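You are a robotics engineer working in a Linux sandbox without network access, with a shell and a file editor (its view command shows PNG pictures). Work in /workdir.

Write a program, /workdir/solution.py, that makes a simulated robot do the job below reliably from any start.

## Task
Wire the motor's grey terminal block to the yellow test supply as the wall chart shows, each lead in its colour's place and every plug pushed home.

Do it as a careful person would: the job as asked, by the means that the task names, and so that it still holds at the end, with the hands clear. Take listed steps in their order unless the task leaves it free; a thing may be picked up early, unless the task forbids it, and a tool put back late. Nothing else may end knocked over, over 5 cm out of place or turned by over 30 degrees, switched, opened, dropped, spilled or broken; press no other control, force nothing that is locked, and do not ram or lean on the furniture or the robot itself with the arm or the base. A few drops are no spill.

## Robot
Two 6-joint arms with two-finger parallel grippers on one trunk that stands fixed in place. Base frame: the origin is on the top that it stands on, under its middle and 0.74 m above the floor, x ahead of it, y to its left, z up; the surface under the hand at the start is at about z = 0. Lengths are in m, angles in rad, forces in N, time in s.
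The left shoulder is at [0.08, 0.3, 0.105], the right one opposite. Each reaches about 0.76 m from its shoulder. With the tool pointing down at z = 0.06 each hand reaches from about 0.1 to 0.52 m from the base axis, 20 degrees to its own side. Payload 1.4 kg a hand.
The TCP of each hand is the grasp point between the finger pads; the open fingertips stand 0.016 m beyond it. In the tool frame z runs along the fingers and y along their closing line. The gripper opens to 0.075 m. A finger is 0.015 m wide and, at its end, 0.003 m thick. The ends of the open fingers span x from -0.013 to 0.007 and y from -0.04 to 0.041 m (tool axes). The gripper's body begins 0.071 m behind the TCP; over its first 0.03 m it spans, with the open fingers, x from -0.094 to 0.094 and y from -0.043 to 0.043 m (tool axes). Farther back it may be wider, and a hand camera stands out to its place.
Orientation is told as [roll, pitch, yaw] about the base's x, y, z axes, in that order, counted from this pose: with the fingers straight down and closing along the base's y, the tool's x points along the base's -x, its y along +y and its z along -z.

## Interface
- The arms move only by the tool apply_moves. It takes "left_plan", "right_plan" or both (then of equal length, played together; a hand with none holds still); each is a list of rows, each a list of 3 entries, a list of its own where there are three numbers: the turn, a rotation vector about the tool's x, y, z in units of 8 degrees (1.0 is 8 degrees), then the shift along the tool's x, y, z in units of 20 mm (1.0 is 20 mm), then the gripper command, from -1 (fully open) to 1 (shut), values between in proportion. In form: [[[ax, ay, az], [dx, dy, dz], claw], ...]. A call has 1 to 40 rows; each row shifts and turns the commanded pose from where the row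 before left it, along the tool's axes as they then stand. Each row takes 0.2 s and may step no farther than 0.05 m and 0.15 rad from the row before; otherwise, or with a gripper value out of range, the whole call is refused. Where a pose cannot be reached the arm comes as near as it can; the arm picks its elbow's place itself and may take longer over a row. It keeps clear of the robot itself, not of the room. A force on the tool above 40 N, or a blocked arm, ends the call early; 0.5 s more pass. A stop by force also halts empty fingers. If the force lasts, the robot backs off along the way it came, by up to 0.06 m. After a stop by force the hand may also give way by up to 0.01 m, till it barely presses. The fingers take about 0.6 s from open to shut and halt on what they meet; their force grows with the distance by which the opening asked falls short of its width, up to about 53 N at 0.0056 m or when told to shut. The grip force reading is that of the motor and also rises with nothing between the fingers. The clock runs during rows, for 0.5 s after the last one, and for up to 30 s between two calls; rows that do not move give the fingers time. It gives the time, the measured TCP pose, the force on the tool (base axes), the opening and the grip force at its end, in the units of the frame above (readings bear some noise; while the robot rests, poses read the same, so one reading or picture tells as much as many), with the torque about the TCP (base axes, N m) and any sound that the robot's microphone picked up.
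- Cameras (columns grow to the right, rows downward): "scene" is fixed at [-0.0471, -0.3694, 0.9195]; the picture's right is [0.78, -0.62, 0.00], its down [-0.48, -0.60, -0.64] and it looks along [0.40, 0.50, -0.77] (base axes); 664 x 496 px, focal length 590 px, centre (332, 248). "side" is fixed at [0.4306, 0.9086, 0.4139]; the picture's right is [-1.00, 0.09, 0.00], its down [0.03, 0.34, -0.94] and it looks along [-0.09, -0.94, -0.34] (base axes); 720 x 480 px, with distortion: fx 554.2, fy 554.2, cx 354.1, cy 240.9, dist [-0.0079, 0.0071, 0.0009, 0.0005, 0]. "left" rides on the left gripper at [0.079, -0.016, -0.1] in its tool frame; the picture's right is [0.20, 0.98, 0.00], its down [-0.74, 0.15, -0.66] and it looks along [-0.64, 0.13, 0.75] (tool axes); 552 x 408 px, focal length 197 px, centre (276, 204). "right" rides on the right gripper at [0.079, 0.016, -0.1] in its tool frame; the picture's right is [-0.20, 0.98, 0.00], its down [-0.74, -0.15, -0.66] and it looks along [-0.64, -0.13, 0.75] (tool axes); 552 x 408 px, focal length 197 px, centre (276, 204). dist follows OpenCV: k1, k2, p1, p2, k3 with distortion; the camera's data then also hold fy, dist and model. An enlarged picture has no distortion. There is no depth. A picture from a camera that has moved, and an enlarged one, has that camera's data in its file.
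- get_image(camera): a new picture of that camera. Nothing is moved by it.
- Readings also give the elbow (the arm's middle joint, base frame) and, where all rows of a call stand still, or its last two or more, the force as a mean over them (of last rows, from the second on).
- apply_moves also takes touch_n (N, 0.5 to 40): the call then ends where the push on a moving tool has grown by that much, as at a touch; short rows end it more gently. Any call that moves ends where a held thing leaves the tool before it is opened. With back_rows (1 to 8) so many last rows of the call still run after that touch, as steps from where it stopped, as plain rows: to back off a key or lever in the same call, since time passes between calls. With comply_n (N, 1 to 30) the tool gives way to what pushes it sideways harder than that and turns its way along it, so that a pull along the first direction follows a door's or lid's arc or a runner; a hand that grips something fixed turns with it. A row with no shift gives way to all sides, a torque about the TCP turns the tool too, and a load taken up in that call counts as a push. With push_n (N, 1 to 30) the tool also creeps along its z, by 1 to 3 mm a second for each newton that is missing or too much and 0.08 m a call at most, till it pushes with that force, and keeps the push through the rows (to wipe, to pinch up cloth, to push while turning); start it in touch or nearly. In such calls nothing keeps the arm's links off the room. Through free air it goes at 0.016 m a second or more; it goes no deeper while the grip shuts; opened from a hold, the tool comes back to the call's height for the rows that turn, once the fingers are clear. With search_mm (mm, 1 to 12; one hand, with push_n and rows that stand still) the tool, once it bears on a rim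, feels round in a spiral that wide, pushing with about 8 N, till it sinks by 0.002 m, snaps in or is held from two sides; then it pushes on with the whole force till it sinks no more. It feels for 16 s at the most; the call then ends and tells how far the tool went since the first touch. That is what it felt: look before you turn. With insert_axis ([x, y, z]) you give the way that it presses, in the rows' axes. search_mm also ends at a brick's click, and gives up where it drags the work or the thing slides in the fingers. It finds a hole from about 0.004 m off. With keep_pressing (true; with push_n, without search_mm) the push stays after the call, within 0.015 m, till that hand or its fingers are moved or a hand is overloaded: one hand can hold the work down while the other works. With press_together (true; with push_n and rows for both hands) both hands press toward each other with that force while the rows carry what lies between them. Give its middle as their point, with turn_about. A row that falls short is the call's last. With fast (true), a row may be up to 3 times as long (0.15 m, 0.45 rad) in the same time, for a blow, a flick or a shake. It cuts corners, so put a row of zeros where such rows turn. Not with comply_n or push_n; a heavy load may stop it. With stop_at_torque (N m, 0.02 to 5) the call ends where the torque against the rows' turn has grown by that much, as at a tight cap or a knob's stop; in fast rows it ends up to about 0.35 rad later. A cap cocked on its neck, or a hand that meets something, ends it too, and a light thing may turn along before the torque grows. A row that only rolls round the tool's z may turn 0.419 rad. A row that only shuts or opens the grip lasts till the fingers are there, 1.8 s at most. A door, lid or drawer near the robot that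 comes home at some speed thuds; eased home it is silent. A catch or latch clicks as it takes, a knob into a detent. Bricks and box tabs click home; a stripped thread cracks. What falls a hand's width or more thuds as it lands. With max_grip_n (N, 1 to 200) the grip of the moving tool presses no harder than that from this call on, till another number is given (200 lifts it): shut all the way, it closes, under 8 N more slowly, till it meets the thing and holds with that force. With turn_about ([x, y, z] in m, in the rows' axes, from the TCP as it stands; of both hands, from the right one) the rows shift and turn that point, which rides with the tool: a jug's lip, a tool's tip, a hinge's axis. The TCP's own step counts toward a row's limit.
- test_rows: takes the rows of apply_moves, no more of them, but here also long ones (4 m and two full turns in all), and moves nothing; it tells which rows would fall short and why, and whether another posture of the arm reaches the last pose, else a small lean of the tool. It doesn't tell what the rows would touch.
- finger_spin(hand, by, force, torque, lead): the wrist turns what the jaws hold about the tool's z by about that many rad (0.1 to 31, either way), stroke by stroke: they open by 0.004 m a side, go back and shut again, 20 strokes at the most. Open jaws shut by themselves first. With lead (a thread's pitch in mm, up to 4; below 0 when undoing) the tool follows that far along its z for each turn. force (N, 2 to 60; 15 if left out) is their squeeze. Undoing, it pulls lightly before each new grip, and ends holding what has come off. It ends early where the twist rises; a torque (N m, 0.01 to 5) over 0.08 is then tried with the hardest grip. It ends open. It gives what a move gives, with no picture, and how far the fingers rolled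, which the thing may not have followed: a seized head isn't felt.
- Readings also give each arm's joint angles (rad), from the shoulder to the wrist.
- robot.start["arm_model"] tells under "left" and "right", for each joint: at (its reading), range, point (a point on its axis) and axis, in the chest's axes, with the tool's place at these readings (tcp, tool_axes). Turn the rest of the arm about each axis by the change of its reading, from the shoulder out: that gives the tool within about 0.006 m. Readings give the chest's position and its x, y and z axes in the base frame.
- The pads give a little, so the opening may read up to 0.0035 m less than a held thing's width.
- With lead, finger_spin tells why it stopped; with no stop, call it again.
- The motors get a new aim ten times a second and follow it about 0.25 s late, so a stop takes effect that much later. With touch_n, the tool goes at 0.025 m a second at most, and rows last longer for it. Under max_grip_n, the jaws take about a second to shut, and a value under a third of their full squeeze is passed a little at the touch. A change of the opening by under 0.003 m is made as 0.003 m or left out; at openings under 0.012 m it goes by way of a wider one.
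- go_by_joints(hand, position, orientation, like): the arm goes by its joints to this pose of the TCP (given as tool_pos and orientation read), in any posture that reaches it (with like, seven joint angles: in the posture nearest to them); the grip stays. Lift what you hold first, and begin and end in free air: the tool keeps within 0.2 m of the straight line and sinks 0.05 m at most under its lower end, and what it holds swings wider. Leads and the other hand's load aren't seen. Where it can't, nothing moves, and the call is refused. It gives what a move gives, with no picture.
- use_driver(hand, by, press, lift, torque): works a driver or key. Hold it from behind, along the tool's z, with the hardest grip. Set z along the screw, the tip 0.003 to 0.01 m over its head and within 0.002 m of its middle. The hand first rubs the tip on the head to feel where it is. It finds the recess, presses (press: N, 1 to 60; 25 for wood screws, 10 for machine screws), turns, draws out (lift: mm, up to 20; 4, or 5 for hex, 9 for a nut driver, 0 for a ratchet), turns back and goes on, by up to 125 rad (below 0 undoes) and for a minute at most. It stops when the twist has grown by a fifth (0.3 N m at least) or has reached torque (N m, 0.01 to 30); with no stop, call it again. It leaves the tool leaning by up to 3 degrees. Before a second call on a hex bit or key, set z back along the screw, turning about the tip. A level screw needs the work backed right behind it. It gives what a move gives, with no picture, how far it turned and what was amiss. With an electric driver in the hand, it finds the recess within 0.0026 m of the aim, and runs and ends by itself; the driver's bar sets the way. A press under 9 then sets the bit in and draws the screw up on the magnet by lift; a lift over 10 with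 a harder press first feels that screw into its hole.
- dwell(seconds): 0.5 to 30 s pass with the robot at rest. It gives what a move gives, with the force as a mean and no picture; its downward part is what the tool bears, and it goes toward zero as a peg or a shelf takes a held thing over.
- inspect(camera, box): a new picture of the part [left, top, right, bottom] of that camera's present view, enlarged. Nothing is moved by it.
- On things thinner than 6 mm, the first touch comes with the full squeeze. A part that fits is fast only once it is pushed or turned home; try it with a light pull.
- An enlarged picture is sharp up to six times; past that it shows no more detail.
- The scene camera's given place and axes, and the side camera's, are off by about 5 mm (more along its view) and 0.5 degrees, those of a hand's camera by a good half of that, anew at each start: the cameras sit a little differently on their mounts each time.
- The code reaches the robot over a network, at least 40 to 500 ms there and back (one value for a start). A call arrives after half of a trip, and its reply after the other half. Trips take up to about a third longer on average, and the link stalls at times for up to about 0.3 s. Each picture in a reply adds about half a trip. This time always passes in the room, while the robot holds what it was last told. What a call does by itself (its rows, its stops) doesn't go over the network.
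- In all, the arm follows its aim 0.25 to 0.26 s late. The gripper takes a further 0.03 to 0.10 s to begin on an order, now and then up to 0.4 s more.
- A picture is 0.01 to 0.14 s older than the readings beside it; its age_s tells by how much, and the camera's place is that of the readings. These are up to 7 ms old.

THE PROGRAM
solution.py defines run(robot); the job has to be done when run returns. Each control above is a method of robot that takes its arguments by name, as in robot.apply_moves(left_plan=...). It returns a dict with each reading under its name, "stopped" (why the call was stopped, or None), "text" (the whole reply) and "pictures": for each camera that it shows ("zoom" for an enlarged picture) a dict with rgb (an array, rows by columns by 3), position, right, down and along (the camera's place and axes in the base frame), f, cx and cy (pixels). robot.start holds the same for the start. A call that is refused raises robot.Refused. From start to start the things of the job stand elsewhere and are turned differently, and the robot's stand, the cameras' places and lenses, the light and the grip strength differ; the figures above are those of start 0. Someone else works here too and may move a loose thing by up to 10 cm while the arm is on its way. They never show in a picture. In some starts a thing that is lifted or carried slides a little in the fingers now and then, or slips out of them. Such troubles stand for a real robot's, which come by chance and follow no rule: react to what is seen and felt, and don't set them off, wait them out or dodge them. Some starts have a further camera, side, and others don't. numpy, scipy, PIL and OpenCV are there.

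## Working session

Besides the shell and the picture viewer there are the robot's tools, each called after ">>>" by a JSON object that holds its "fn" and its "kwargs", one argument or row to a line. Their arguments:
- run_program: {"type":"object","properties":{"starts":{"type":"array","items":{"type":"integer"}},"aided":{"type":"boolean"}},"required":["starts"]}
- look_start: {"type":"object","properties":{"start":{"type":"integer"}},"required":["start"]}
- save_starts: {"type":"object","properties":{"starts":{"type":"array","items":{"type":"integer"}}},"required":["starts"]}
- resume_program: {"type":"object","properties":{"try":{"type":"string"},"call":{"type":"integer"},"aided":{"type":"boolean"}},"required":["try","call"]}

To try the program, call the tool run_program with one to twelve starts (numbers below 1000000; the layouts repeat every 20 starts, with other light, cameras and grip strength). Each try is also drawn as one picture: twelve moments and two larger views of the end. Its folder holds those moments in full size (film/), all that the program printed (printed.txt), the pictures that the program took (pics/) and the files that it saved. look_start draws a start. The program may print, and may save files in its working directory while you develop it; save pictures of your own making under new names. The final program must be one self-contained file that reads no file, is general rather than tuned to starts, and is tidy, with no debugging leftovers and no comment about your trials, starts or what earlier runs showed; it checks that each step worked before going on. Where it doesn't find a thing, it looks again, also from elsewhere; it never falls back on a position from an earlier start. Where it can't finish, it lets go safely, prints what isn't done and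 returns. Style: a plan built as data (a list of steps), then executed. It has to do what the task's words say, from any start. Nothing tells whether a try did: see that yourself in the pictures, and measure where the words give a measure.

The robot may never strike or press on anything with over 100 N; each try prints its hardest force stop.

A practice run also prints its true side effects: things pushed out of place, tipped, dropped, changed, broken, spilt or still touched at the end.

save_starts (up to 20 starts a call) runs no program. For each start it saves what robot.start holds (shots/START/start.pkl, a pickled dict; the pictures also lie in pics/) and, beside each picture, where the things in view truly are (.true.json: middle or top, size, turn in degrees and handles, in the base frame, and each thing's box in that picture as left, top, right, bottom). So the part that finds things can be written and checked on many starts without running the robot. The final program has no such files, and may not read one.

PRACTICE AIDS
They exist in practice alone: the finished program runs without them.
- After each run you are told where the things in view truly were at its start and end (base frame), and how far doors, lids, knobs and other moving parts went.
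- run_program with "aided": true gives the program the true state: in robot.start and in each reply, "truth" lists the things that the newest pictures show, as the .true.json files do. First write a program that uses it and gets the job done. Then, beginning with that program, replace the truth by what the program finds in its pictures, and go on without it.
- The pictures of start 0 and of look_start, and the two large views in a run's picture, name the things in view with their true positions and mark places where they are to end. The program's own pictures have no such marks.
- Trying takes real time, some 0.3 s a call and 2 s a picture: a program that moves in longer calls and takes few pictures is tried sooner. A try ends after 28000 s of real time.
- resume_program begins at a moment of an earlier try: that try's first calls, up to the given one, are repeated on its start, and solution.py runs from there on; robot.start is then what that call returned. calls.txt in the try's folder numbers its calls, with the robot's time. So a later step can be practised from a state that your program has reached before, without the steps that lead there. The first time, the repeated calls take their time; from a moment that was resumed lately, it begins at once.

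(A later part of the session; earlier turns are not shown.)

>>> {"fn": "run_program", "kwargs": {
  "starts": [20,21,22,25]
}}

```text
start 20: the program ran to its end; ended at 3099 s after 2435 calls; force stops 2, the hardest at 43 N; side effects: none; picture: runs/020_start20/film.png
truly, at the start (base frame, m): black lead middle [0.14, 0.167, 0.002]; black plug middle [0.145, 0.347, 0.006], turned 152.0 degrees; black plug middle [0.154, -0.049, 0.006], turned 72.0 degrees; green lead middle [0.156, 0.215, 0.011]; green plug middle [0.22, 0.353, 0.006], turned 112.0 degrees; green plug middle [0.106, 0.017, 0.007], turned 41.0 degrees; brown lead middle [0.244, 0.049, 0.006]; brown plug middle [0.189, 0.211, 0.007], turned -120.0 degrees; brown plug middle [0.185, -0.084, 0.007], turned 36.0 degrees; blue lead middle [0.246, 0.197, 0.005]; blue plug middle [0.298, 0.318, 0.007], turned 35.0 degrees; blue plug middle [0.084, 0.096, 0.007], turned 65.0 degrees; inlet filter middle [0.365, -0.3, 0.014], turned -90.0 degrees; valve diaphragm middle [0.3, -0.325, 0.007], turned 90.0 degrees; valve plunger middle [0.287, -0.26, 0.019], turned 90.0 degrees; valve plunger middle [0.245, -0.26, 0.019], turned 90.0 degrees
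truly, at the end (base frame, m): black lead middle [0.16, 0.171, 0.003]; black plug middle [0.168, 0.348, 0.006], turned 151.0 degrees; black plug middle [0.175, -0.043, 0.006], turned 65.0 degrees; green lead middle [0.25, -0.01, 0.028]; green plug middle [0.36, -0.101, 0.057], turned 135.0 degrees; green plug middle [0.24, 0.002, 0.011], turned -15.0 degrees; brown lead middle [0.264, 0.105, 0.017]; brown plug middle [0.255, 0.035, 0.008], turned 165.0 degrees; brown plug middle [0.251, 0.094, 0.011], turned -17.0 degrees; blue lead middle [0.257, 0.166, 0.008]; blue plug middle [0.297, 0.321, 0.007], turned 17.0 degrees; blue plug middle [0.161, -0.019, 0.007], turned 98.0 degrees; valve plunger middle [0.287, -0.26, 0.019], turned 90.0 degrees; valve plunger middle [0.245, -0.26, 0.019], turned 90.0 degrees; valve diaphragm middle [0.24, -0.325, 0.007], turned 90.0 degrees; valve diaphragm middle [0.18, -0.325, 0.007], turned 90.0 degrees
brown to L: no rack can be reached to turn the plug on
brown to L: the plug does not snap home
brown to L: the arm stopped: stopped in row 2 (left hand): the force on the tool passed its limit at 43 N (the readings are from after the stop); the commanded pose is now the measured one
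brown to F1: the plug does not snap home
brown to F1: the pin does not find the socket
brown to F1: the plug does not snap home
green to E: the plug does not snap home
green to E: the plug does not snap home
green to E: the plug does not snap home
green to FR: the plug is not between the fingers
green to FR: the arm stopped: stopped in row 4 (left hand): the arm was blocked; the commanded pose is now the measured one
Not done: the brown lead is not plugged into L.
Not done: the brown lead is not plugged into F1.
Not done: the green lead is not plugged into E.
Not done: the green lead is not plugged into FR.
Not done: the blue lead is not plugged into N.
Not done: the blue lead is not plugged into B2.
Not done: the black lead is not plugged into B1.
Not done: the black lead is not plugged into F2.

start 21: the program ran to its end; ended at 3092 s after 2211 calls; force stops 0; side effects: none; picture: runs/020_start21/film.png
truly, at the start (base frame, m): black lead middle [0.232, 0.179, 0.006]; black plug middle [0.174, 0.316, 0.007], turned -43.0 degrees; black plug middle [0.173, 0.21, 0.007], turned -87.0 degrees; green lead middle [0.261, 0.178, 0.008]; green plug middle [0.233, 0.381, 0.007], turned -46.0 degrees; green plug middle [0.237, -0.008, 0.006], turned -13.0 degrees; brown lead middle [0.123, -0.04, 0.005]; brown plug middle [0.056, 0.163, 0.006], turned -88.0 degrees; brown plug middle [0.195, -0.179, 0.008], turned -81.0 degrees; blue lead middle [0.273, -0.057, 0.008]; blue plug middle [0.152, -0.03, 0.006], turned 135.0 degrees; blue plug middle [0.401, -0.195, 0.007], turned 179.0 degrees; inlet filter middle [0.415, -0.25, 0.014], turned -90.0 degrees; valve diaphragm middle [0.35, -0.275, 0.007], turned 90.0 degrees; valve plunger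 middle [0.337, -0.21, 0.019], turned 90.0 degrees; valve diaphragm middle [0.29, -0.275, 0.007], turned 90.0 degrees
truly, at the end (base frame, m): black lead middle [0.228, 0.18, 0.006]; black plug middle [0.175, 0.315, 0.007], turned -45.0 degrees; black plug middle [0.173, 0.219, 0.007], turned -86.0 degrees; green lead middle [0.252, 0.064, 0.01]; green plug middle [0.208, 0.01, 0.006], turned -31.0 degrees; green plug middle [0.141, 0.089, 0.006], turned -76.0 degrees; brown lead middle [0.257, 0.125, 0.023]; brown plug middle [0.056, 0.142, 0.007], turned -40.0 degrees; blue lead middle [0.279, 0.281, 0.02]; blue plug middle [0.272, 0.375, 0.007], turned 36.0 degrees; blue plug middle [0.294, 0.119, 0.01], turned 126.0 degrees; valve diaphragm middle [0.23, -0.275, 0.007], turned 90.0 degrees; valve diaphragm middle [0.29, -0.275, 0.007], turned 90.0 degrees; valve diaphragm middle [0.35, -0.275, 0.007], turned 90.0 degrees; valve plunger middle [0.337, -0.21, 0.019], turned 90.0 degrees; inlet filter middle [0.415, -0.25, 0.014], turned -90.0 degrees
brown to L: there is no free way
brown to L: there is no free way
brown to L: the plug is not seen in the fingers
green to E: the plug does not snap home
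green to E: the plug is not seen in the fingers
green to E: the pin does not find the socket
green to FR: row 1 steps farther than a row can; nothing moved
green to FR: the socket is out of reach
green to FR: the plug does not turn upright
blue to N: the plug does not snap home
blue to N: the pin does not find the socket
blue to B2: the way is out of reach
blue to B2: the way is out of reach
Not done: the brown lead is not plugged into L.
Not done: the green lead is not plugged into E.
Not done: the green lead is not plugged into FR.
Not done: the blue lead is not plugged into N.
Not done: the blue lead is not plugged into B2.
Not done: the black lead is not plugged into B1.
Not done: the black lead is not plugged into F2.

start 22: the program ran to its end; ended at 3067 s after 2065 calls; force stops 1, the hardest at 40 N; side effects: blue lead is still touched; picture: runs/020_start22/film.png
truly, at the start (base frame, m): black lead middle [0.234, 0.564, 0.013]; black plug middle [0.345, 0.678, 0.005], turned -35.0 degrees; black plug middle [0.121, 0.501, 0.006], turned 162.0 degrees; green lead middle [0.182, 0.269, 0.004]; green plug middle [0.173, 0.446, 0.007], turned -115.0 degrees; green plug middle [0.33, 0.179, 0.007], turned 131.0 degrees; brown lead middle [0.261, 0.475, 0.009]; brown plug middle [0.265, 0.684, 0.007], turned -95.0 degrees; brown plug middle [0.262, 0.294, 0.01], turned -88.0 degrees; blue lead middle [0.182, 0.321, 0.003]; blue plug middle [0.173, 0.533, 0.005], turned -6.0 degrees; blue plug middle [0.163, 0.133, 0.006], turned -43.0 degrees; valve plunger middle [0.337, 0.09, 0.019], turned 90.0 degrees; valve leaflet middle [0.594, -0.135, 0.133], turned -90.0 degrees; inlet filter middle [0.415, 0.05, 0.014], turned -90.0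 degrees; valve diaphragm middle [0.35, 0.025, 0.007], turned 90.0 degrees
truly, at the end (base frame, m): black lead middle [0.317, 0.515, 0.012]; black plug middle [0.344, 0.68, 0.006], turned -18.0 degrees; black plug middle [0.286, 0.385, 0.006], turned -130.0 degrees; green lead middle [0.296, 0.317, 0.014]; green plug middle [0.41, 0.247, 0.047], turned 171.0 degrees; green plug middle [0.204, 0.41, 0.006], turned -117.0 degrees; brown lead middle [0.365, 0.493, 0.042]; brown plug middle [0.41, 0.617, 0.062], turned -177.0 degrees; brown plug middle [0.414, 0.41, 0.047], turned -105.0 degrees; blue lead middle [0.305, 0.512, 0.052]; blue plug middle [0.233, 0.463, 0.005], turned 50.0 degrees; blue plug middle [0.411, 0.577, 0.062], turned 154.0 degrees; valve plunger middle [0.337, 0.09, 0.019], turned 90.0 degrees; valve leaflet middle [0.594, -0.135, 0.133], turned -90.0 degrees
brown to F1: the arm stopped: stopped in row 3 (left hand): the force on the tool passed its limit at 40 N (the readings are from after the stop); the commanded pose is now the measured one
green to E: the plug is not seen in the fingers
green to E: the pin does not find the socket
green to E: the arm stopped: out of reach
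green to FR: the plug does not turn upright
blue to N: the hand is held back
Not done: the green lead is not plugged into E.
Not done: the blue lead is not plugged into B2.
Not done: the black lead is not plugged into B1.
Not done: the black lead is not plugged into F2.

start 25: the program ran to its end; ended at 3042 s after 2233 calls; force stops 0; side effects: none; picture: runs/020_start25/film.png
truly, at the start (base frame, m): black lead middle [0.177, 0.062, 0.02]; black plug middle [0.173, 0.186, 0.007], turned -134.0 degrees; black plug middle [0.231, -0.027, 0.008], turned -17.0 degrees; green lead middle [0.259, 0.239, 0.006]; green plug middle [0.147, 0.323, 0.007], turned 6.0 degrees; green plug middle [0.421, 0.272, 0.007], turned 173.0 degrees; brown lead middle [0.209, -0.001, 0.017]; brown plug middle [0.104, 0.152, 0.007], turned -87.0 degrees; brown plug middle [0.187, -0.105, 0.007], turned -21.0 degrees; blue lead middle [0.219, 0.26, 0.003]; blue plug middle [0.123, 0.434, 0.006], turned -128.0 degrees; blue plug middle [0.357, 0.107, 0.007], turned -161.0 degrees; valve diaphragm middle [0.35, -0.175, 0.007], turned 90.0 degrees; inlet filter middle [0.415, -0.15, 0.014], turned -90.0 degrees; valve leaflet middle [0.594, -0.335, 0.133], turned -90.0 degrees; valve diaphragm middle [0.29, -0.175, 0.007], turned 90.0 degrees
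truly, at the end (base frame, m): black lead middle [0.339, 0.139, 0.026]; black plug middle [0.41, 0.129, 0.047], turned -167.0 degrees; black plug middle [0.411, 0.174, 0.047], turned 159.0 degrees; green lead middle [0.311, 0.161, 0.017]; green plug middle [0.2, 0.264, 0.006], turned -104.0 degrees; green plug middle [0.411, 0.043, 0.047], turned -145.0 degrees; brown lead middle [0.335, 0.252, 0.03]; brown plug middle [0.41, 0.416, 0.062], turned -164.0 degrees; brown plug middle [0.361, 0.105, 0.006], turned 178.0 degrees; blue lead middle [0.339, 0.244, 0.029]; blue plug middle [0.41, 0.376, 0.062], turned 165.0 degrees; blue plug middle [0.412, 0.092, 0.047], turned 121.0 degrees; valve plunger middle [0.337, -0.11, 0.019], turned 90.0 degrees; valve plunger middle [0.295, -0.11, 0.019], turned 90.0 degrees; inlet filter middle [0.415, -0.15, 0.014], turned -90.0 degrees; valve diaphragm middle [0.23, -0.175, 0.007], turned 90.0 degrees
brown to F1: the cord is not between the fingers
brown to F1: the cord is not between the fingers
brown to F1: the cord cannot be taken
green to E: the pin does not find the socket
green to FR: the arm stopped: out of reach
black to F2: the arm stopped: stopped in row 6 (left hand): the held thing left the tool; the commanded pose is now the measured one
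Not done: the brown lead is not plugged into F1.
Not done: the green lead is not plugged into E.
```

```bash
cd /workdir; ls; ls runs | tail -20; wc -l src/*.py; df -h . | tail -1
```

```text
__pycache__
an1.py
an2.py
an3.py
calls.py
cmdq.py
ds.py
ed.py
fits.py
harness.py
lib.py
mk.sh
mont.py
obs0.pkl
obs1.pkl
obs3.pkl
pics
prog.py
rp.py
runs
shots
solution.py
src
start0
t1.py
t10.py
t11.py
t12.py
t13.py
t2.py
t3.py
t4.py
t5.py
t6.py
t7.py
t8.py
t9.py
v
012_start1
015_start21
015_start24
016_start20
016_start22
016_start23
016_start25
016_start26
016_start27
016_start28
016_start29
017_start21
017_start25
018_start21
018_start25
019_start1
020_start20
020_start21
020_start22
020_start25
  102 src/a_head.py
  245 src/b_arm.py
  131 src/c_view.py
  253 src/d_plug.py
  133 src/e_bench.py
  283 src/f_job.py
  288 src/g_handler.py
  256 src/h_wirer.py
   49 src/i_plan.py
   48 src/z_data.py
   12 src/z_dev.py
   23 src/z_self.py
 1823 total
/dev/vda        252G  3.1G   79G   4% /
```

```bash
cd /workdir; cat src/a_head.py src/b_arm.py
```

```text
"""Wire the motor's terminal block to the test supply as the wall chart shows.

One arm does the work. It calibrates itself on the sockets, then takes the plugs one by one:
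it picks a plug up by its rear end, turns it upright in the fingers by leaning its pin on the
side of a wooden rack, guides the pin into its socket by eye and pushes it home.
"""
from collections import Counter, namedtuple
from contextlib import suppress
from copy import copy
from itertools import product

import cv2
import numpy as np
from scipy.optimize import least_squares
from scipy.sparse.csgraph import dijkstra
from scipy.spatial import cKDTree, distance_matrix
from scipy.spatial.transform import Rotation

# The parts' dimensions (m).
SOCKET_PITCH, DISC_RADIUS, RING_HEIGHT = 0.042, 0.008, 0.0008
SUPPLY_TOP, BLOCK_TOP = 0.055, 0.040
RACK_TOP, RACK_LENGTH, RACK_WIDTH, RACK_PITCH, RACK_HOLE = 0.024, 0.15, 0.025, 0.038, 0.0023
BODY_RADIUS, BODY_LENGTH, PIN_RADIUS, PIN_LENGTH, TIP_RADIUS = 0.00645, 0.031, 0.002, 0.018, 0.0013
BOSS_FROM_REAR, BOSS_REACH, BOSS_RADIUS = 0.020, 0.0155, 0.003
CORD_LENGTH = 0.42

SOCKETS = ('L', 'N', 'E', 'F1', 'F2', 'B1', 'B2', 'FR')
UP = np.array([0.0, 0.0, 1.0])


class Trouble(Exception):
    """A step did not work out."""


# ---------------------------------------------------------------------------- geometry

def unit(v):
    return v / np.linalg.norm(v, axis=-1, keepdims=True)


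def dot(a, b):
    return np.sum(a * b, axis=-1)


def apply(matrix, vector):
    return np.einsum('...ij,...j->...i', matrix, np.asarray(vector, float))


def stack(*parts):
    return np.stack(np.broadcast_arrays(*parts), axis=-1)


def level(angle):
    """The horizontal unit vector with this heading."""
    return stack(np.cos(angle), np.sin(angle), 0.0)


def heading(v):
    return np.arctan2(v[..., 1], v[..., 0])


def turn(axis, angle):
    """Rotation matrices about the x (0), y (1) or z (2) axis."""
    matrix = np.zeros(np.shape(angle) + (3, 3))
    i, j = (axis + 1) % 3, (axis + 2) % 3
    matrix[..., axis, axis] = 1
    matrix[..., i, i] = matrix[..., j, j] = np.cos(angle)
    matrix[..., j, i] = np.sin(angle)
    matrix[..., i, j] = -np.sin(angle)
    return matrix


def from_vector(vector):
    return Rotation.from_rotvec(vector).as_matrix()


def to_vector(matrix):
    return Rotation.from_matrix(matrix).as_rotvec()


def grid(*values):
    """All combinations of the values, as one flat array for each."""
    return [axis.ravel() for axis in np.meshgrid(*values, indexing='ij')]


def from_segment(points, start, end):
    """The distances of a set of points from a line segment."""
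    points, way = points - start[..., None, :], (end - start)[..., None, :]
    return np.linalg.norm(points - np.clip(dot(points, way) / dot(way, way), 0, 1)[..., None] * way, axis=-1)


def search(score, starts, spread, rounds=9, size=300):
    """The best parameters and their score: the best starts are varied at random, ever less."""
    random, tried = np.random.default_rng(0), np.asarray(starts, float)
    for shrink in np.geomspace(1, 0.04, rounds):
        best = tried[np.argsort(-score(tried))[:10]]
        changes = shrink * np.asarray(spread) * random.normal(size=(size, len(spread)))
        tried = np.vstack([best, best[random.integers(len(best), size=size)] + changes])
    scores = score(tried)
    return tried[np.argmax(scores)], scores.max()


# ---------------------------------------------------------------------------- the arm

HANG = np.diag([-1.0, 1.0, -1.0])
SHOULDER, UPPER_ARM = np.array([0.02, 0, 0.105]), np.array([0, 0, 0.264])
FOREARM, WRIST_LINK = np.array([0.245, 0, 0.06]), np.array([0, 0, -0.074])
WRIST_TO_TCP = np.array([0.044, 0, 0.1663])
LOWEST = np.array([-2.58, -1.536, 0.035, -1.536, -1.536, -2.059])
HIGHEST = np.array([2.58, 2.059, 3.054, 1.536, 1.536, 2.059])
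STIFFNESS = np.array([80.0, 80, 80, 10, 10, 10])
FRICTION = np.array([5, 13, 9, 10, 9, 7]) / 1000
SHAKE = np.outer([1.8, -1.6, 1.3, -1.1, 0.9, -0.7, 0.4, 0], FRICTION * [1, 1, -1, 1, -1, 1])
USUAL_ERRORS = np.r_[np.zeros(6), 0.02, 0, 0.03, 0.01]
OPEN = 0.075
FINGER = np.array([  # along a finger from its end: z, the lowest and the highest x, and the thickness
    (0.016, -0.005, 0.007, 0.003), (0.004, -0.017, 0.007, 0.005), (-0.008, -0.029, 0.008, 0.007),
    (-0.022, -0.043, 0.009, 0.011), (-0.036, -0.06, 0.011, 0.016), (-0.046, -0.096, 0.012, 0.018)])
PALM = np.vstack([stack(*grid(np.linspace(-0.096, 0.012, 5), np.linspace(-0.045, 0.045, 5), -0.062)),
                  stack(*grid((0.05, 0.094), (-0.03, 0, 0.03), -0.09))])
BULK = np.array([  # balls that the robot keeps off its own body: x, y, z in the tool frame, and the radius
    (0, 0.02, 0.004, 0.008), (0, -0.02, 0.004, 0.008), (-0.067, 0.043, -0.065, 0.03), (-0.067, -0.043, -0.065, 0.03),
    (-0.004, 0.053, -0.056, 0.014), (-0.004, -0.053, -0.056, 0.014), (-0.056, 0, -0.159, 0.042),
    (0.084, -0.02, -0.107, 0.018)])
TRUNK = ((np.array([0.025, 0, 0]), np.array([-0.127, 0, 0.4]), 0.033),  # its pole and foot: two ends and a radius
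         (np.array([-0.019, 0, 0]), np.array([-0.019, 0, 0.029]), 0.072))


def finger_profile(z):
    return [np.interp(-z, -FINGER[:, 0], column) for column in FINGER.T[1:]]


def fingers_meet(points, opening, spare):
    """Which of the points, in the tool frame, lie between or in the fingers."""
    x, y, z = np.moveaxis(points, -1, 0)
    low, high, thickness = finger_profile(z)
    return (x > low - spare) & (x < high + spare) & (np.abs(y) < opening / 2 + thickness + spare) & (z < 0.016 + spare)


class Arm:
    """One arm. Joints and poses are true ones; the calibration links them to the readings."""

    def __init__(self, robot, hand):
        self.robot, self.hand = robot, hand
        self.side = 1 if hand == 'left' else -1
        self.base = np.array([0.06, 0.3 * self.side, 0])
        self.errors = USUAL_ERRORS
        self.reply = robot.start
        self.aim = None
        self.opening = OPEN

    def links(self, q):
        """The elbow, the wrist's two joints and the tool's axes."""
        plane = turn(2, q[..., 0])
        elbow = self.base + apply(plane, SHOULDER + apply(turn(1, q[..., 1]), UPPER_ARM))
        knuckle = elbow + apply(plane @ turn(1, q[..., 1] + q[..., 2] - np.pi / 2), FOREARM)
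        bent = plane @ turn(1, q[..., 1:4].sum(-1) - np.pi)
        axes = bent @ turn(0, q[..., 4]) @ turn(2, q[..., 5]) @ HANG
        return elbow, knuckle, knuckle + apply(bent, WRIST_LINK), axes

    def forward(self, q):
        wrist, axes = self.links(q)[2:]
        return wrist + apply(axes, WRIST_TO_TCP), axes

    def inverse(self, place, axes):
        """The joints for a pose; the elbow is straight where it is out of reach."""
        wrist = place - apply(axes, WRIST_TO_TCP) - self.base
        yaw = heading(wrist)
        local = turn(2, -yaw) @ axes @ HANG
        pitch = np.arctan2(local[..., 0, 2], local[..., 2, 2])
        out = np.hypot(wrist[..., 0], wrist[..., 1]) - WRIST_LINK[2] * np.sin(pitch) - SHOULDER[0]
        high = wrist[..., 2] - WRIST_LINK[2] * np.cos(pitch) - SHOULDER[2]
        upper, fore, span = UPPER_ARM[2], np.linalg.norm(FOREARM), np.hypot(out, high)
        cosines = np.array([(upper ** 2 + span ** 2 - fore ** 2) / (2 * upper * span),
                            (span ** 2 - upper ** 2 - fore ** 2) / (2 * upper * fore)]).clip(-1, 1)
        shoulder = np.arctan2(out, high) - np.arccos(cosines[0])
        elbow = np.arctan2(FOREARM[2], FOREARM[0]) + np.arccos(cosines[1])
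        return stack(yaw, shoulder, elbow, pitch + np.pi - shoulder - elbow,
                     np.arcsin(np.clip(-local[..., 1, 2], -1, 1)),
                     np.arctan2(local[..., 1, 0], local[..., 1, 1]))

    def error(self, q, errors=None):
        """True minus read joints: an offset for each, and a sag under the arm's weight."""
        errors = self.errors if errors is None else errors
        elbow, knuckle, wrist, axes = self.links(q)
        out, palm = level(q[..., 0]), wrist + 0.07 * axes[..., 2]
        levers = stack(0.0, dot(elbow + knuckle - 2 * self.base, out) / 2, dot(knuckle - elbow, out),
                       dot(palm - knuckle, out), dot(wrist - palm, np.cross(UP, out)), 0.0)
        return errors[:6] + levers * np.r_[0, errors[6:], 0]

    def margin(self, q):
        """How far the joints are from their ends, from a straight elbow and from a touch of the body (rad)."""
        read = q - self.error(q)
        elbow, _, wrist, axes = self.links(read)
        shoulder = self.base + apply(turn(2, read[..., 0]), SHOULDER)
        balls = wrist[..., None, :] + (WRIST_TO_TCP + BULK[:, :3] * [1, self.side, 1]) @ np.swapaxes(axes, -1, -2)
        gap = np.min([(from_segment(balls, start, end) - radius - BULK[:, 3]).min(-1) for start, end, radius in (
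            (self.base, shoulder, 0.047), (shoulder, elbow, 0.041), *TRUNK)], 0)
        ends = np.minimum(read - LOWEST, HIGHEST - read).min(-1)
        return np.min([ends, read[..., 2] - 0.5, 10 * (gap - 0.004)], 0)

    def jacobian(self, q, point):
        place, axes = self.forward(q + np.vstack([np.zeros(6), 1e-5 * np.eye(6)]))
        moved = place + apply(axes, point)
        return (moved[1:] - moved[0]).T / 1e-5

    def outline(self, q, opening):
        """Points on the hand's surface, in the base frame."""
        z, share, side = grid((0.016, 0.01, 0.004, -0.002, -0.008, -0.022, -0.036, -0.046), (0, 0.5, 1), (-1, 1))
        low, high, thickness = finger_profile(z)
        points = np.vstack([stack(low + share * (high - low), side * (opening / 2 + thickness), z), PALM])
        place, axes = self.forward(q)
        return place[..., None, :] + points @ np.swapaxes(axes, -1, -2)

    def reading(self, name):
        return self.reply[f'{self.hand}_{name}']

    def read_pose(self):
        axes = Rotation.from_euler('xyz', self.reading('orientation')).as_matrix() @ HANG
        return np.array(self.reading('tool_pos')), axes

    def joints(self):
        read = self.inverse(*self.read_pose())
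        return read + self.error(read)

    def pose(self):
        return self.forward(self.joints())

    def command(self, q):
        """The pose to ask for so that the joints truly come to q."""
        return self.forward(q - self.error(q - self.error(q)))

    def jump(self, q):
        """Go to q by the joints; the commanded pose is known afresh from there."""
        place, axes = self.command(q)
        angles = Rotation.from_matrix(axes @ HANG).as_euler('xyz')
        self.reply = self.robot.go_by_joints(
            hand=self.hand, position=place.tolist(), orientation=angles.tolist())
        self.aim = q

    def rows(self, path):
        places, axes = self.command(np.vstack([self.aim, *path]))
        back = np.swapaxes(axes[:-1], -1, -2)
        turns = to_vector(back @ axes[1:]) / np.radians(8)
        shifts = apply(back, np.diff(places, axis=0)) / 0.02
        claw = float(1 - 2 * self.opening / OPEN)
        return [[a.tolist(), b.tolist(), claw] for a, b in zip(turns, shifts)]

    def play(self, path, **options):
        """Run through these joints, one row each, and return the replies' text."""
        text = ''
        for first in range(0, len(path), 40):
            part = path[first:first + 40]
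            self.reply = self.robot.apply_moves(**{f'{self.hand}_plan': self.rows(part)}, **options)
            self.aim = part[-1]
            text += self.reply['text']
            if self.reply['stopped'] or 'out of reach' in self.reply['text']:
                reason = self.reply['stopped'] or 'out of reach'
                self.aim = self.joints()
                with suppress(self.robot.Refused):
                    self.jump(self.aim)
                raise Trouble(f'the arm stopped: {reason}')
        return text

    def through(self, *goals, step=0.04, start=None):
        """A path through the goals, straight in the joints, with rows of at most step."""
        path, last = [], self.aim if start is None else start
        for goal in goals:
            places, axes = self.forward(np.linspace(last, goal, 17))
            shift = np.linalg.norm(np.diff(places, axis=0), axis=1).max()
            spin = np.linalg.norm(to_vector(np.swapaxes(axes[:-1], 1, 2) @ axes[1:]), axis=1).max()
            count = int(16 * max(shift / step, spin / 0.14)) + 1
            path += list(np.linspace(last, goal, count + 1)[1:])
            last = goal
        return path

    def shifted(self, q, shift):
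        """The joints with the tool shifted; it leans outward as far as the wrist needs."""
        place, axes = self.forward(q)
        leans = np.array([0] + [sign * angle for angle in np.arange(0.05, 0.8, 0.05) for sign in (-1, 1)])
        plane = turn(2, q[0])
        options = self.inverse(place + shift, plane @ turn(1, leans) @ plane.T @ axes)
        usable = np.flatnonzero(self.margin(options) > 0.02)
        if not usable.size:
            raise Trouble('the way is out of reach')
        return options[usable[0]]

    def line(self, q, shift, step=0.02):
        """A straight path that begins at q."""
        count = int(np.linalg.norm(shift) / 0.02) + 1
        goals = [self.shifted(q, shift * (k + 1) / count) for k in range(count)]
        return [q] + self.through(*goals, step=step, start=q)

    def settle(self, q, step=0.02):
        """Go to q with a fading shake, which keeps the joints' friction from holding them off it."""
        self.play(self.through(q + SHAKE[0], step=step) + list(q + SHAKE[1:]))

    def glide(self, path, load=0.0):
        """Run through a path, leading each joint by its friction and by this load (N m)."""
        steps = np.diff([2 * path[0] - path[1], *path], axis=0)
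        lead = FRICTION * np.tanh(8 * steps / (np.abs(steps).max(1, keepdims=True) + 1e-9))
        self.play(self.through(*(path + lead + load / STIFFNESS)))

    def place_of(self, point):
        place, axes = self.pose()
        return place + axes @ point

    def relax(self):
        """Ask for the joints as they are, so that the arm pushes on nothing."""
        self.play([self.joints()])

    def trim(self, point, goal, way=None, within=0.0005):
        """Bend the wrist until a point of the tool would come to the goal by going on this way.

        Without a way, it is the one that the shoulder alone gives. Tells whether it had to.
        """
        for count in range(7):
            q = self.joints()
            rates = self.jacobian(q, point)
            rates = stack(rates[:, 3], rates[:, 4], rates[:, 1] if way is None else way)
            bend = np.linalg.solve(rates, goal - self.place_of(point))[:2]
            wanted = np.abs(bend) * np.linalg.norm(rates[:, :2], axis=0) > within
            if not wanted.any() or np.abs(bend).max() > 0.15:
                break
            lead = np.sign(bend) * np.maximum(np.sign(bend) * (self.aim - q)[3:5], 0.6 * FRICTION[3:5])
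            q[3:5] += wanted * (bend + lead)
            self.play([q])
        self.relax()
        return count > 0

    def nod(self, point, height, tries=3):
        """Bring a point of the tool to this height by the shoulder alone."""
        for _ in range(tries):
            q, miss = self.joints(), height - self.place_of(point)[2]
            if abs(miss) < 0.002:
                break
            change = miss / self.jacobian(q, point)[2, 1]
            goal = self.aim.copy()
            goal[1] = q[1] + change + np.sign(change) * max(np.sign(change) * (self.aim - q)[1], FRICTION[1])
            self.play(self.through(goal, step=0.005) + [goal])

    def grip(self, opening, force=200):
        self.opening = opening
        self.play([self.aim] * 2, max_grip_n=force)
        return self.reading('grip_width')
```

```bash
cd /workdir; cat src/h_wirer.py src/i_plan.py src/z_dev.py
```

```text
# ---------------------------------------------------------------------------- plugging in

PIVOT_HEIGHT = 0.009


def upright_axes(axis, roll):
    """The tool's axes with which an axis in the tool points straight down, for each roll."""
    hung = HANG @ axis
    return turn(2, roll) @ from_vector(unit(np.cross(hung, -UP) + 1e-12) * np.arccos(-hung[2])) @ HANG


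def tilt_of(held):
    return np.arctan2(held.axis[0], held.axis[2])


class Wirer(Handler):
    """Turns plugs upright and plugs them in."""

    def __init__(self, robot, hand):
        super().__init__(robot, hand)
        self.held_views = []

    def see_held(self, box, tilts, least, fresh=False):
        """Measure how the plug sits in the fingers, from this view and the earlier ones."""
        self.check_grip()
        view = self.camera.take(box).moved(*self.camera.mount())
        self.held_views = ([] if fresh else self.held_views[-2:]) + [view]
        masks = [paint(view, self.white, 2.5 * view.scale(PAD))[self.colour] for view in self.held_views]
        held, quality = fit_held(self.held_views, masks, np.radians(tilts))
        if quality > least:
            self.take_hold(held)
        return quality > least

    def pivot_path(self, face, inward, side, leans, slants):
        """The joints that bring the pin to the rack's face and sweep it from one slant to the next."""
        share = np.array([0, 0, 0.15, 0.35, 0.55, 0.72, 0.87, 1])
        lean, slant = (np.interp(share, (0, 1), ends)[:, None] for ends in (leans, slants))
        x, z = side * (np.cos(lean) * inward - np.sin(lean) * UP), -np.cos(lean) * UP - np.sin(lean) * inward
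        axes = stack(x, np.cross(z, x), z)
        lever = np.linalg.norm(self.held.tip() - PAD)
        pads = face + PIVOT_HEIGHT * UP - PIN_RADIUS * inward - lever * (np.sin(slant) * inward - np.cos(slant) * UP)
        pads[0] -= 0.012 * inward
        return self.arm.inverse(pads - apply(axes, PAD), axes)

    def plan_pivot(self, target):
        """The best path on any rack that turns the plug in the fingers to the target tilt."""
        arm, tilt, best = self.arm, tilt_of(self.held), None
        side, sweep = (1 if tilt > target else -1), abs(tilt - target)
        firsts = [slant for slant in np.radians([45, 55, 35, 65, 25]) if abs(side * tilt - slant) < 0.9]
        for rack, facing, along, (worse, first), last in product(
                self.bench.racks, (-1, 1), np.arange(-0.06, 0.061, 0.01), enumerate(firsts[:3]), np.radians([12, 24])):
            first = min(first, last + sweep)
            inward = facing * level(rack.pose[3] + np.pi / 2)
            face = rack.pose[:3] * [1, 1, 0] + along * level(rack.pose[3]) - RACK_WIDTH / 2 * inward
            path = self.pivot_path(face, inward, side, (side * tilt - first, side * target - last), (first, last))
            margin = arm.margin(path).min()
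            if margin < 0.05:
                continue
            outline = arm.outline(path, 0.013)
            room = min(self.bench.clearance(outline).min(), outline[..., 2].min() - 0.008)
            ground = face - np.outer(np.arange(-0.01, 0.05, 0.01), inward)
            cost = (10 * max(0.2 - margin, 0) + 100 * max(0.02 - room, 0) + 3 * max(1.1 - path[:, 2].min(), 0)
                    + 0.3 * worse + 50 * self.tension(self.colour, face)
                    + 2 * self.crowding(ground, self.colour, 0.03).max() + 2 * np.linalg.norm(face - arm.place_of(PAD)))
            if room > 0.004 and (best is None or cost < best[0]):
                best = cost, path, inward
        if best is None:
            raise Trouble('no rack can be reached to turn the plug on')
        return best[1:]

    def pivot(self, target):
        """Lean the pin on a rack with a light grip, so that the plug turns in the fingers."""
        arm = self.arm
        path, inward = self.plan_pivot(target)
        self.approach(path[0], 0.06 * UP)
        arm.grip(0, 6)
        force, lift, before = 0.0, 0.0, path[0]
        for count, q in enumerate((*path[1:], path[-1], path[-1])):
            place, axes = arm.forward(before)
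            miss, rates = place + axes @ PAD - arm.place_of(PAD), inward @ arm.jacobian(q, PAD)
            force = np.clip(force + 0.8 * miss @ inward / (rates @ (rates / STIFFNESS)) + (count == 1), 0, 8 * (count > 0))
            lift = np.clip(lift + 0.5 * miss[2], -0.008, 0.008)
            goal = arm.shifted(q, lift * UP)
            arm.glide([goal + share * (before - q) for share in (2 / 3, 1 / 3, 0)], force * rates)
            before = q
        arm.relax()
        arm.grip(0)
        self.take_hold(held_plug(np.array([target, 0, 0, HOLD, 0])))
        arm.glide(arm.line(arm.joints(), 0.005 * UP - 0.015 * inward))
        self.rise(0.1)

    def plan_insertion(self, held, socket):
        """The cost and the tool's axes for putting the plug, held like this, into the socket."""
        arm = self.arm
        axes = upright_axes(held.axis, np.radians(np.arange(0, 360, 5)))
        hover, touch, home = (arm.inverse(socket + height * UP - apply(axes, held.tip()), axes)
                              for height in (0.02, 0, -PIN_LENGTH))
        margin = np.min([arm.margin(q) for q in (hover, touch, home)], 0)
        room = self.bench.clearance(arm.outline(home, 0.026))
        cord = self.cord_side * axes[:, :, 1] @ self.bench.front()
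        rim = socket + DISC_RADIUS * level(np.arange(8) * np.pi / 4) + 0.002 * UP
        cost = (1 - cord + 15 * np.maximum(0.15 - margin, 0) + 100 * np.maximum(0.01 - room, 0)
                + 8 * np.maximum(1.25 - touch[:, 2], 0) + 3 * self.bench.hides(self.camera.pose(touch)[0][:, None], rim).mean(1))
        cost[(margin < 0.04) | (room < 0.003) | (touch[:, 2] < 1.0)] = np.inf
        return cost.min(), axes[np.argmin(cost)]

    def turn_upright(self, name):
        """Turn the plug in the fingers until the socket can be reached with it upright."""
        socket = self.bench.socket(name)
        targets = np.radians([16, 20, 24, 28, 32, 36])
        costs = [np.mean([self.plan_insertion(held_plug(np.array([target + off, 0, 0, HOLD, 0])), socket)[0]
                          for off in (-0.06, 0.06)]) + 4 * target for target in targets]
        for tries_left in (3, 2, 1, 0):
            for again in (False, True):
                if again:
                    self.rise(0.14, 0.3 * (self.bench.middle() - self.arm.place_of(PAD)) * [1, 1, 0])
                if self.see_held(HAND_BOX, np.arange(-110, 111, 4), 0.6, fresh=True) or tries_left == 3:
                    break
            else:
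                raise Trouble('the plug is not seen in the fingers')
            if 0.08 < tilt_of(self.held) < 0.72 and self.plan_insertion(self.held, socket)[0] < np.inf:
                return
            if tries_left:
                self.pivot(targets[np.argmin(costs)])
        raise Trouble('the plug does not turn upright')

    def see_socket(self, socket):
        """Where the socket shows from here; where it was known to be if it is hidden."""
        seen, quality = fit_socket(self.camera.zoom(socket, 0.02), socket, 0.006)
        return seen if quality > 0.3 else socket

    def see_pin(self, fresh=False):
        tilts = np.degrees(tilt_of(self.held)) + np.arange(-24, 25, 3)
        return self.see_held(HELD_BOX, tilts, 0.35, fresh)

    def hover(self, socket):
        """Settle with the pin above the socket."""
        arm = self.arm
        cost, axes = self.plan_insertion(self.held, socket)
        if cost == np.inf:
            raise Trouble('the socket is out of reach')
        q = arm.inverse(socket - axes @ self.held.tip(), axes)
        q[1] += 0.02 / arm.jacobian(q, self.held.tip())[2, 1]
        if np.abs(q - arm.aim).max() > 0.3:
            self.approach(q, 0.015 * UP + 0.07 * self.bench.front())
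        arm.settle(q)

    def sweep(self, socket):
        """Draw the pin closely over the socket, to brush off a cord that may lie on it."""
        arm, tip, front = self.arm, self.held.tip(), self.bench.front()
        arm.nod(tip, socket[2] + 0.015)
        arm.glide(arm.line(arm.joints(), -0.018 * front))
        arm.nod(tip, socket[2] + 0.001)
        arm.glide(arm.line(arm.joints(), 0.06 * front, step=0.008))
        self.rise(arm.place_of(PAD)[2] + 0.025)

    def push(self, socket, axes, forces):
        """Push down along the pin with each force in turn; tells whether the plug snapped home."""
        arm, tip = self.arm, self.held.tip()
        for force in forces:
            q = arm.inverse(np.r_[socket[:2], arm.place_of(tip)[2]] - axes @ tip, axes)
            goal = q - force * arm.jacobian(q, tip)[2] / STIFFNESS
            if 'snap' in arm.play(arm.through(goal, step=0.008) + [goal]):
                return True
        return False

    def peck(self, socket, bias):
        """Set the pin on the socket's mouth and push; returns whether it went home, and its aim's error."""
        arm, tip = self.arm, self.held.tip()
        arm.nod(tip, socket[2] + 0.007)
        for _ in range(3):
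            socket = self.see_socket(socket)
            if not arm.trim(tip, socket + bias):
                break
        arm.nod(tip, socket[2] - 0.005, tries=1)
        place, axes = arm.pose()
        view, landed = self.camera.zoom(socket, 0.02), place + axes @ tip
        home = self.push(landed, axes, (8, 13, 16, 16))
        if home or arm.place_of(tip)[2] < socket[2] - 0.009:
            home |= self.push(socket + bias, axes, (19, 22) if home else (20, 24, 27, 30, 32, 34))
            home |= self.push(socket + bias, axes, (15, 6, 0, -3, 0))
            if not home:
                raise Trouble('the plug does not snap home')
            return True, bias
        self.push(landed, axes, (5, 0))
        arm.relax()
        self.check_grip()
        seen, quality = fit_socket(view, socket, 0.005)
        truly = view.at_height(view.project(landed), socket[2] + RING_HEIGHT)
        return False, ((landed - truly + (seen - socket) * (quality > 0.3)) * [1, 1, 0]).clip(-0.004, 0.004)

    def insert(self, name):
        """Guide the upright plug into the socket by eye, push it home and let go."""
        socket = self.bench.socket(name)
        for again in (False, True):
            if again:
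                self.sweep(socket)
            for fresh in (True, False):
                self.hover(socket)
                if not self.see_pin(fresh):
                    raise Trouble('the plug is not seen in the fingers')
                socket = self.see_socket(socket)
            self.arm.trim(self.held.tip(), socket)
            self.arm.nod(self.held.tip(), socket[2] + 0.007)
            self.see_pin()
            away = level(heading(socket - self.camera.whole.place))
            bias = 0.001 * away
            for guess in (0, 0, 0.0015, -0.0015):
                home, bias = self.peck(socket, bias + guess * away)
                if home:
                    self.bench.plugged[name] = self.colour
                    return self.let_go()
        raise Trouble('the pin does not find the socket')

    def wire(self, colour, name):
        """Try to put a loose plug of this lead into the socket, or else to bring one within reach."""
        self.survey()
        finds = self.find_plugs(colour)
        usable = [find for find in finds if find.grasp and self.failures(colour, find.plug.middle) < 2]
        if not usable:
            return self.fetch(colour, finds[len(self.tried[colour]) % len(finds)].plug if finds else None)
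        self.pick(colour, min(usable, key=lambda find: find.grasp.cost + find.crossed + 3 * find.plug.axis[2]
                              + 2 * self.failures(colour, find.plug.middle)))
        self.turn_upright(name)
        self.insert(name)

    def stands_home(self, colour, name):
        """Look whether the plug stands in its socket, all the way down."""
        top, views, sights = self.bench.socket(name) + BODY_LENGTH * UP, [], []
        middle = top - BODY_LENGTH / 2 * UP
        self.arm.grip(0)
        for aside in (-0.5, 0.5):
            sight = self.look_at(top, 0.17, unit(-self.bench.front() + aside * level(self.bench.block.pose[3]) - UP), unlike=sights)
            sights += [] if sight is None else [sight]
            views.append(self.camera.zoom(middle, 0.035))
        gap, quality = fit_standing(views, [paint(view, self.white, view.scale(top))[colour] for view in views], middle)
        return quality > 0.4 and gap < 0.004

    def check(self, colour, name):
        """Push the plug home again if it has risen; one that has come out counts as loose."""
        if self.stands_home(colour, name):
            return
        socket = self.bench.socket(name)
        del self.bench.plugged[name]
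        find = self.examine(colour, socket + 0.02 * UP)
        if find and find.plug.axis[2] < -0.9 and np.linalg.norm((find.plug.middle - socket)[:2]) < 0.006:
            self.bench.plugged[name] = colour
            if find.grasp:
                self.take(colour, find)
                self.arm.grip(0)
                place, axes = self.arm.pose()
                for forces in ((8, 16, 22, 26, 30), (15, 6, 0, -3, 0)):
                    self.push(place + axes @ self.held.tip(), axes, forces)
                self.let_go()


# ---------------------------------------------------------------------------- the job

PLAN = [
    ('brown', 'L'), ('brown', 'F1'),
    ('green', 'E'), ('green', 'FR'),
    ('blue', 'N'), ('blue', 'B2'),
    ('black', 'B1'), ('black', 'F2'),
]
TRIES, TIME_LIMIT = 12, 6000


def set_up(robot):
    """Park the idle arm, and get the working arm to know the bench."""
    guesses = locate_supply(robot)
    park(Arm(robot, 'right'))
    wirer = Wirer(robot, 'left')
    supply = wirer.bench.supply
    wirer.find_row(supply, guesses)
    wirer.find_row(wirer.bench.block, [supply.pose[:3] + 0.245 * level(supply.pose[3])])
    wirer.calibrate()
    wirer.find_racks(*wirer.survey())
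    return wirer


def execute(wirer, steps):
    """Do the steps; one that fails three times waits for the others. Checks all plugs at the end."""
    tries, plugged = Counter(), wirer.bench.plugged
    while wirer.arm.reply['t'] < TIME_LIMIT:
        waiting = [(colour, name) for colour, name in steps if name not in plugged and tries[name] < TRIES]
        if not waiting:
            return
        colour, name = min(waiting, key=lambda step: tries[step[1]] // 3)
        tries[name] += 1
        try:
            wirer.wire(colour, name)
            if len(plugged) == len(steps):
                for name in SOCKETS:
                    wirer.check(plugged[name], name)
        except (Trouble, wirer.arm.robot.Refused) as trouble:
            print(f'{colour} to {name}: {trouble}')
            wirer.recover()


def main(robot):
    wirer = set_up(robot)
    execute(wirer, PLAN)
    for colour, name in PLAN:
        if name not in wirer.bench.plugged:
            print(f'Not done: the {colour} lead is not plugged into {name}.')


import sys; sys.path.insert(0,'/workdir')
import harness
def run(robot):
    robot=harness.Logged(robot); harness.trace(globals(),robot)
    try: dev(robot)
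    except Exception:
        import traceback; robot.say(traceback.format_exc())
    robot.say('END')
def dev(robot): main(robot)
TIME_LIMIT=3000
```

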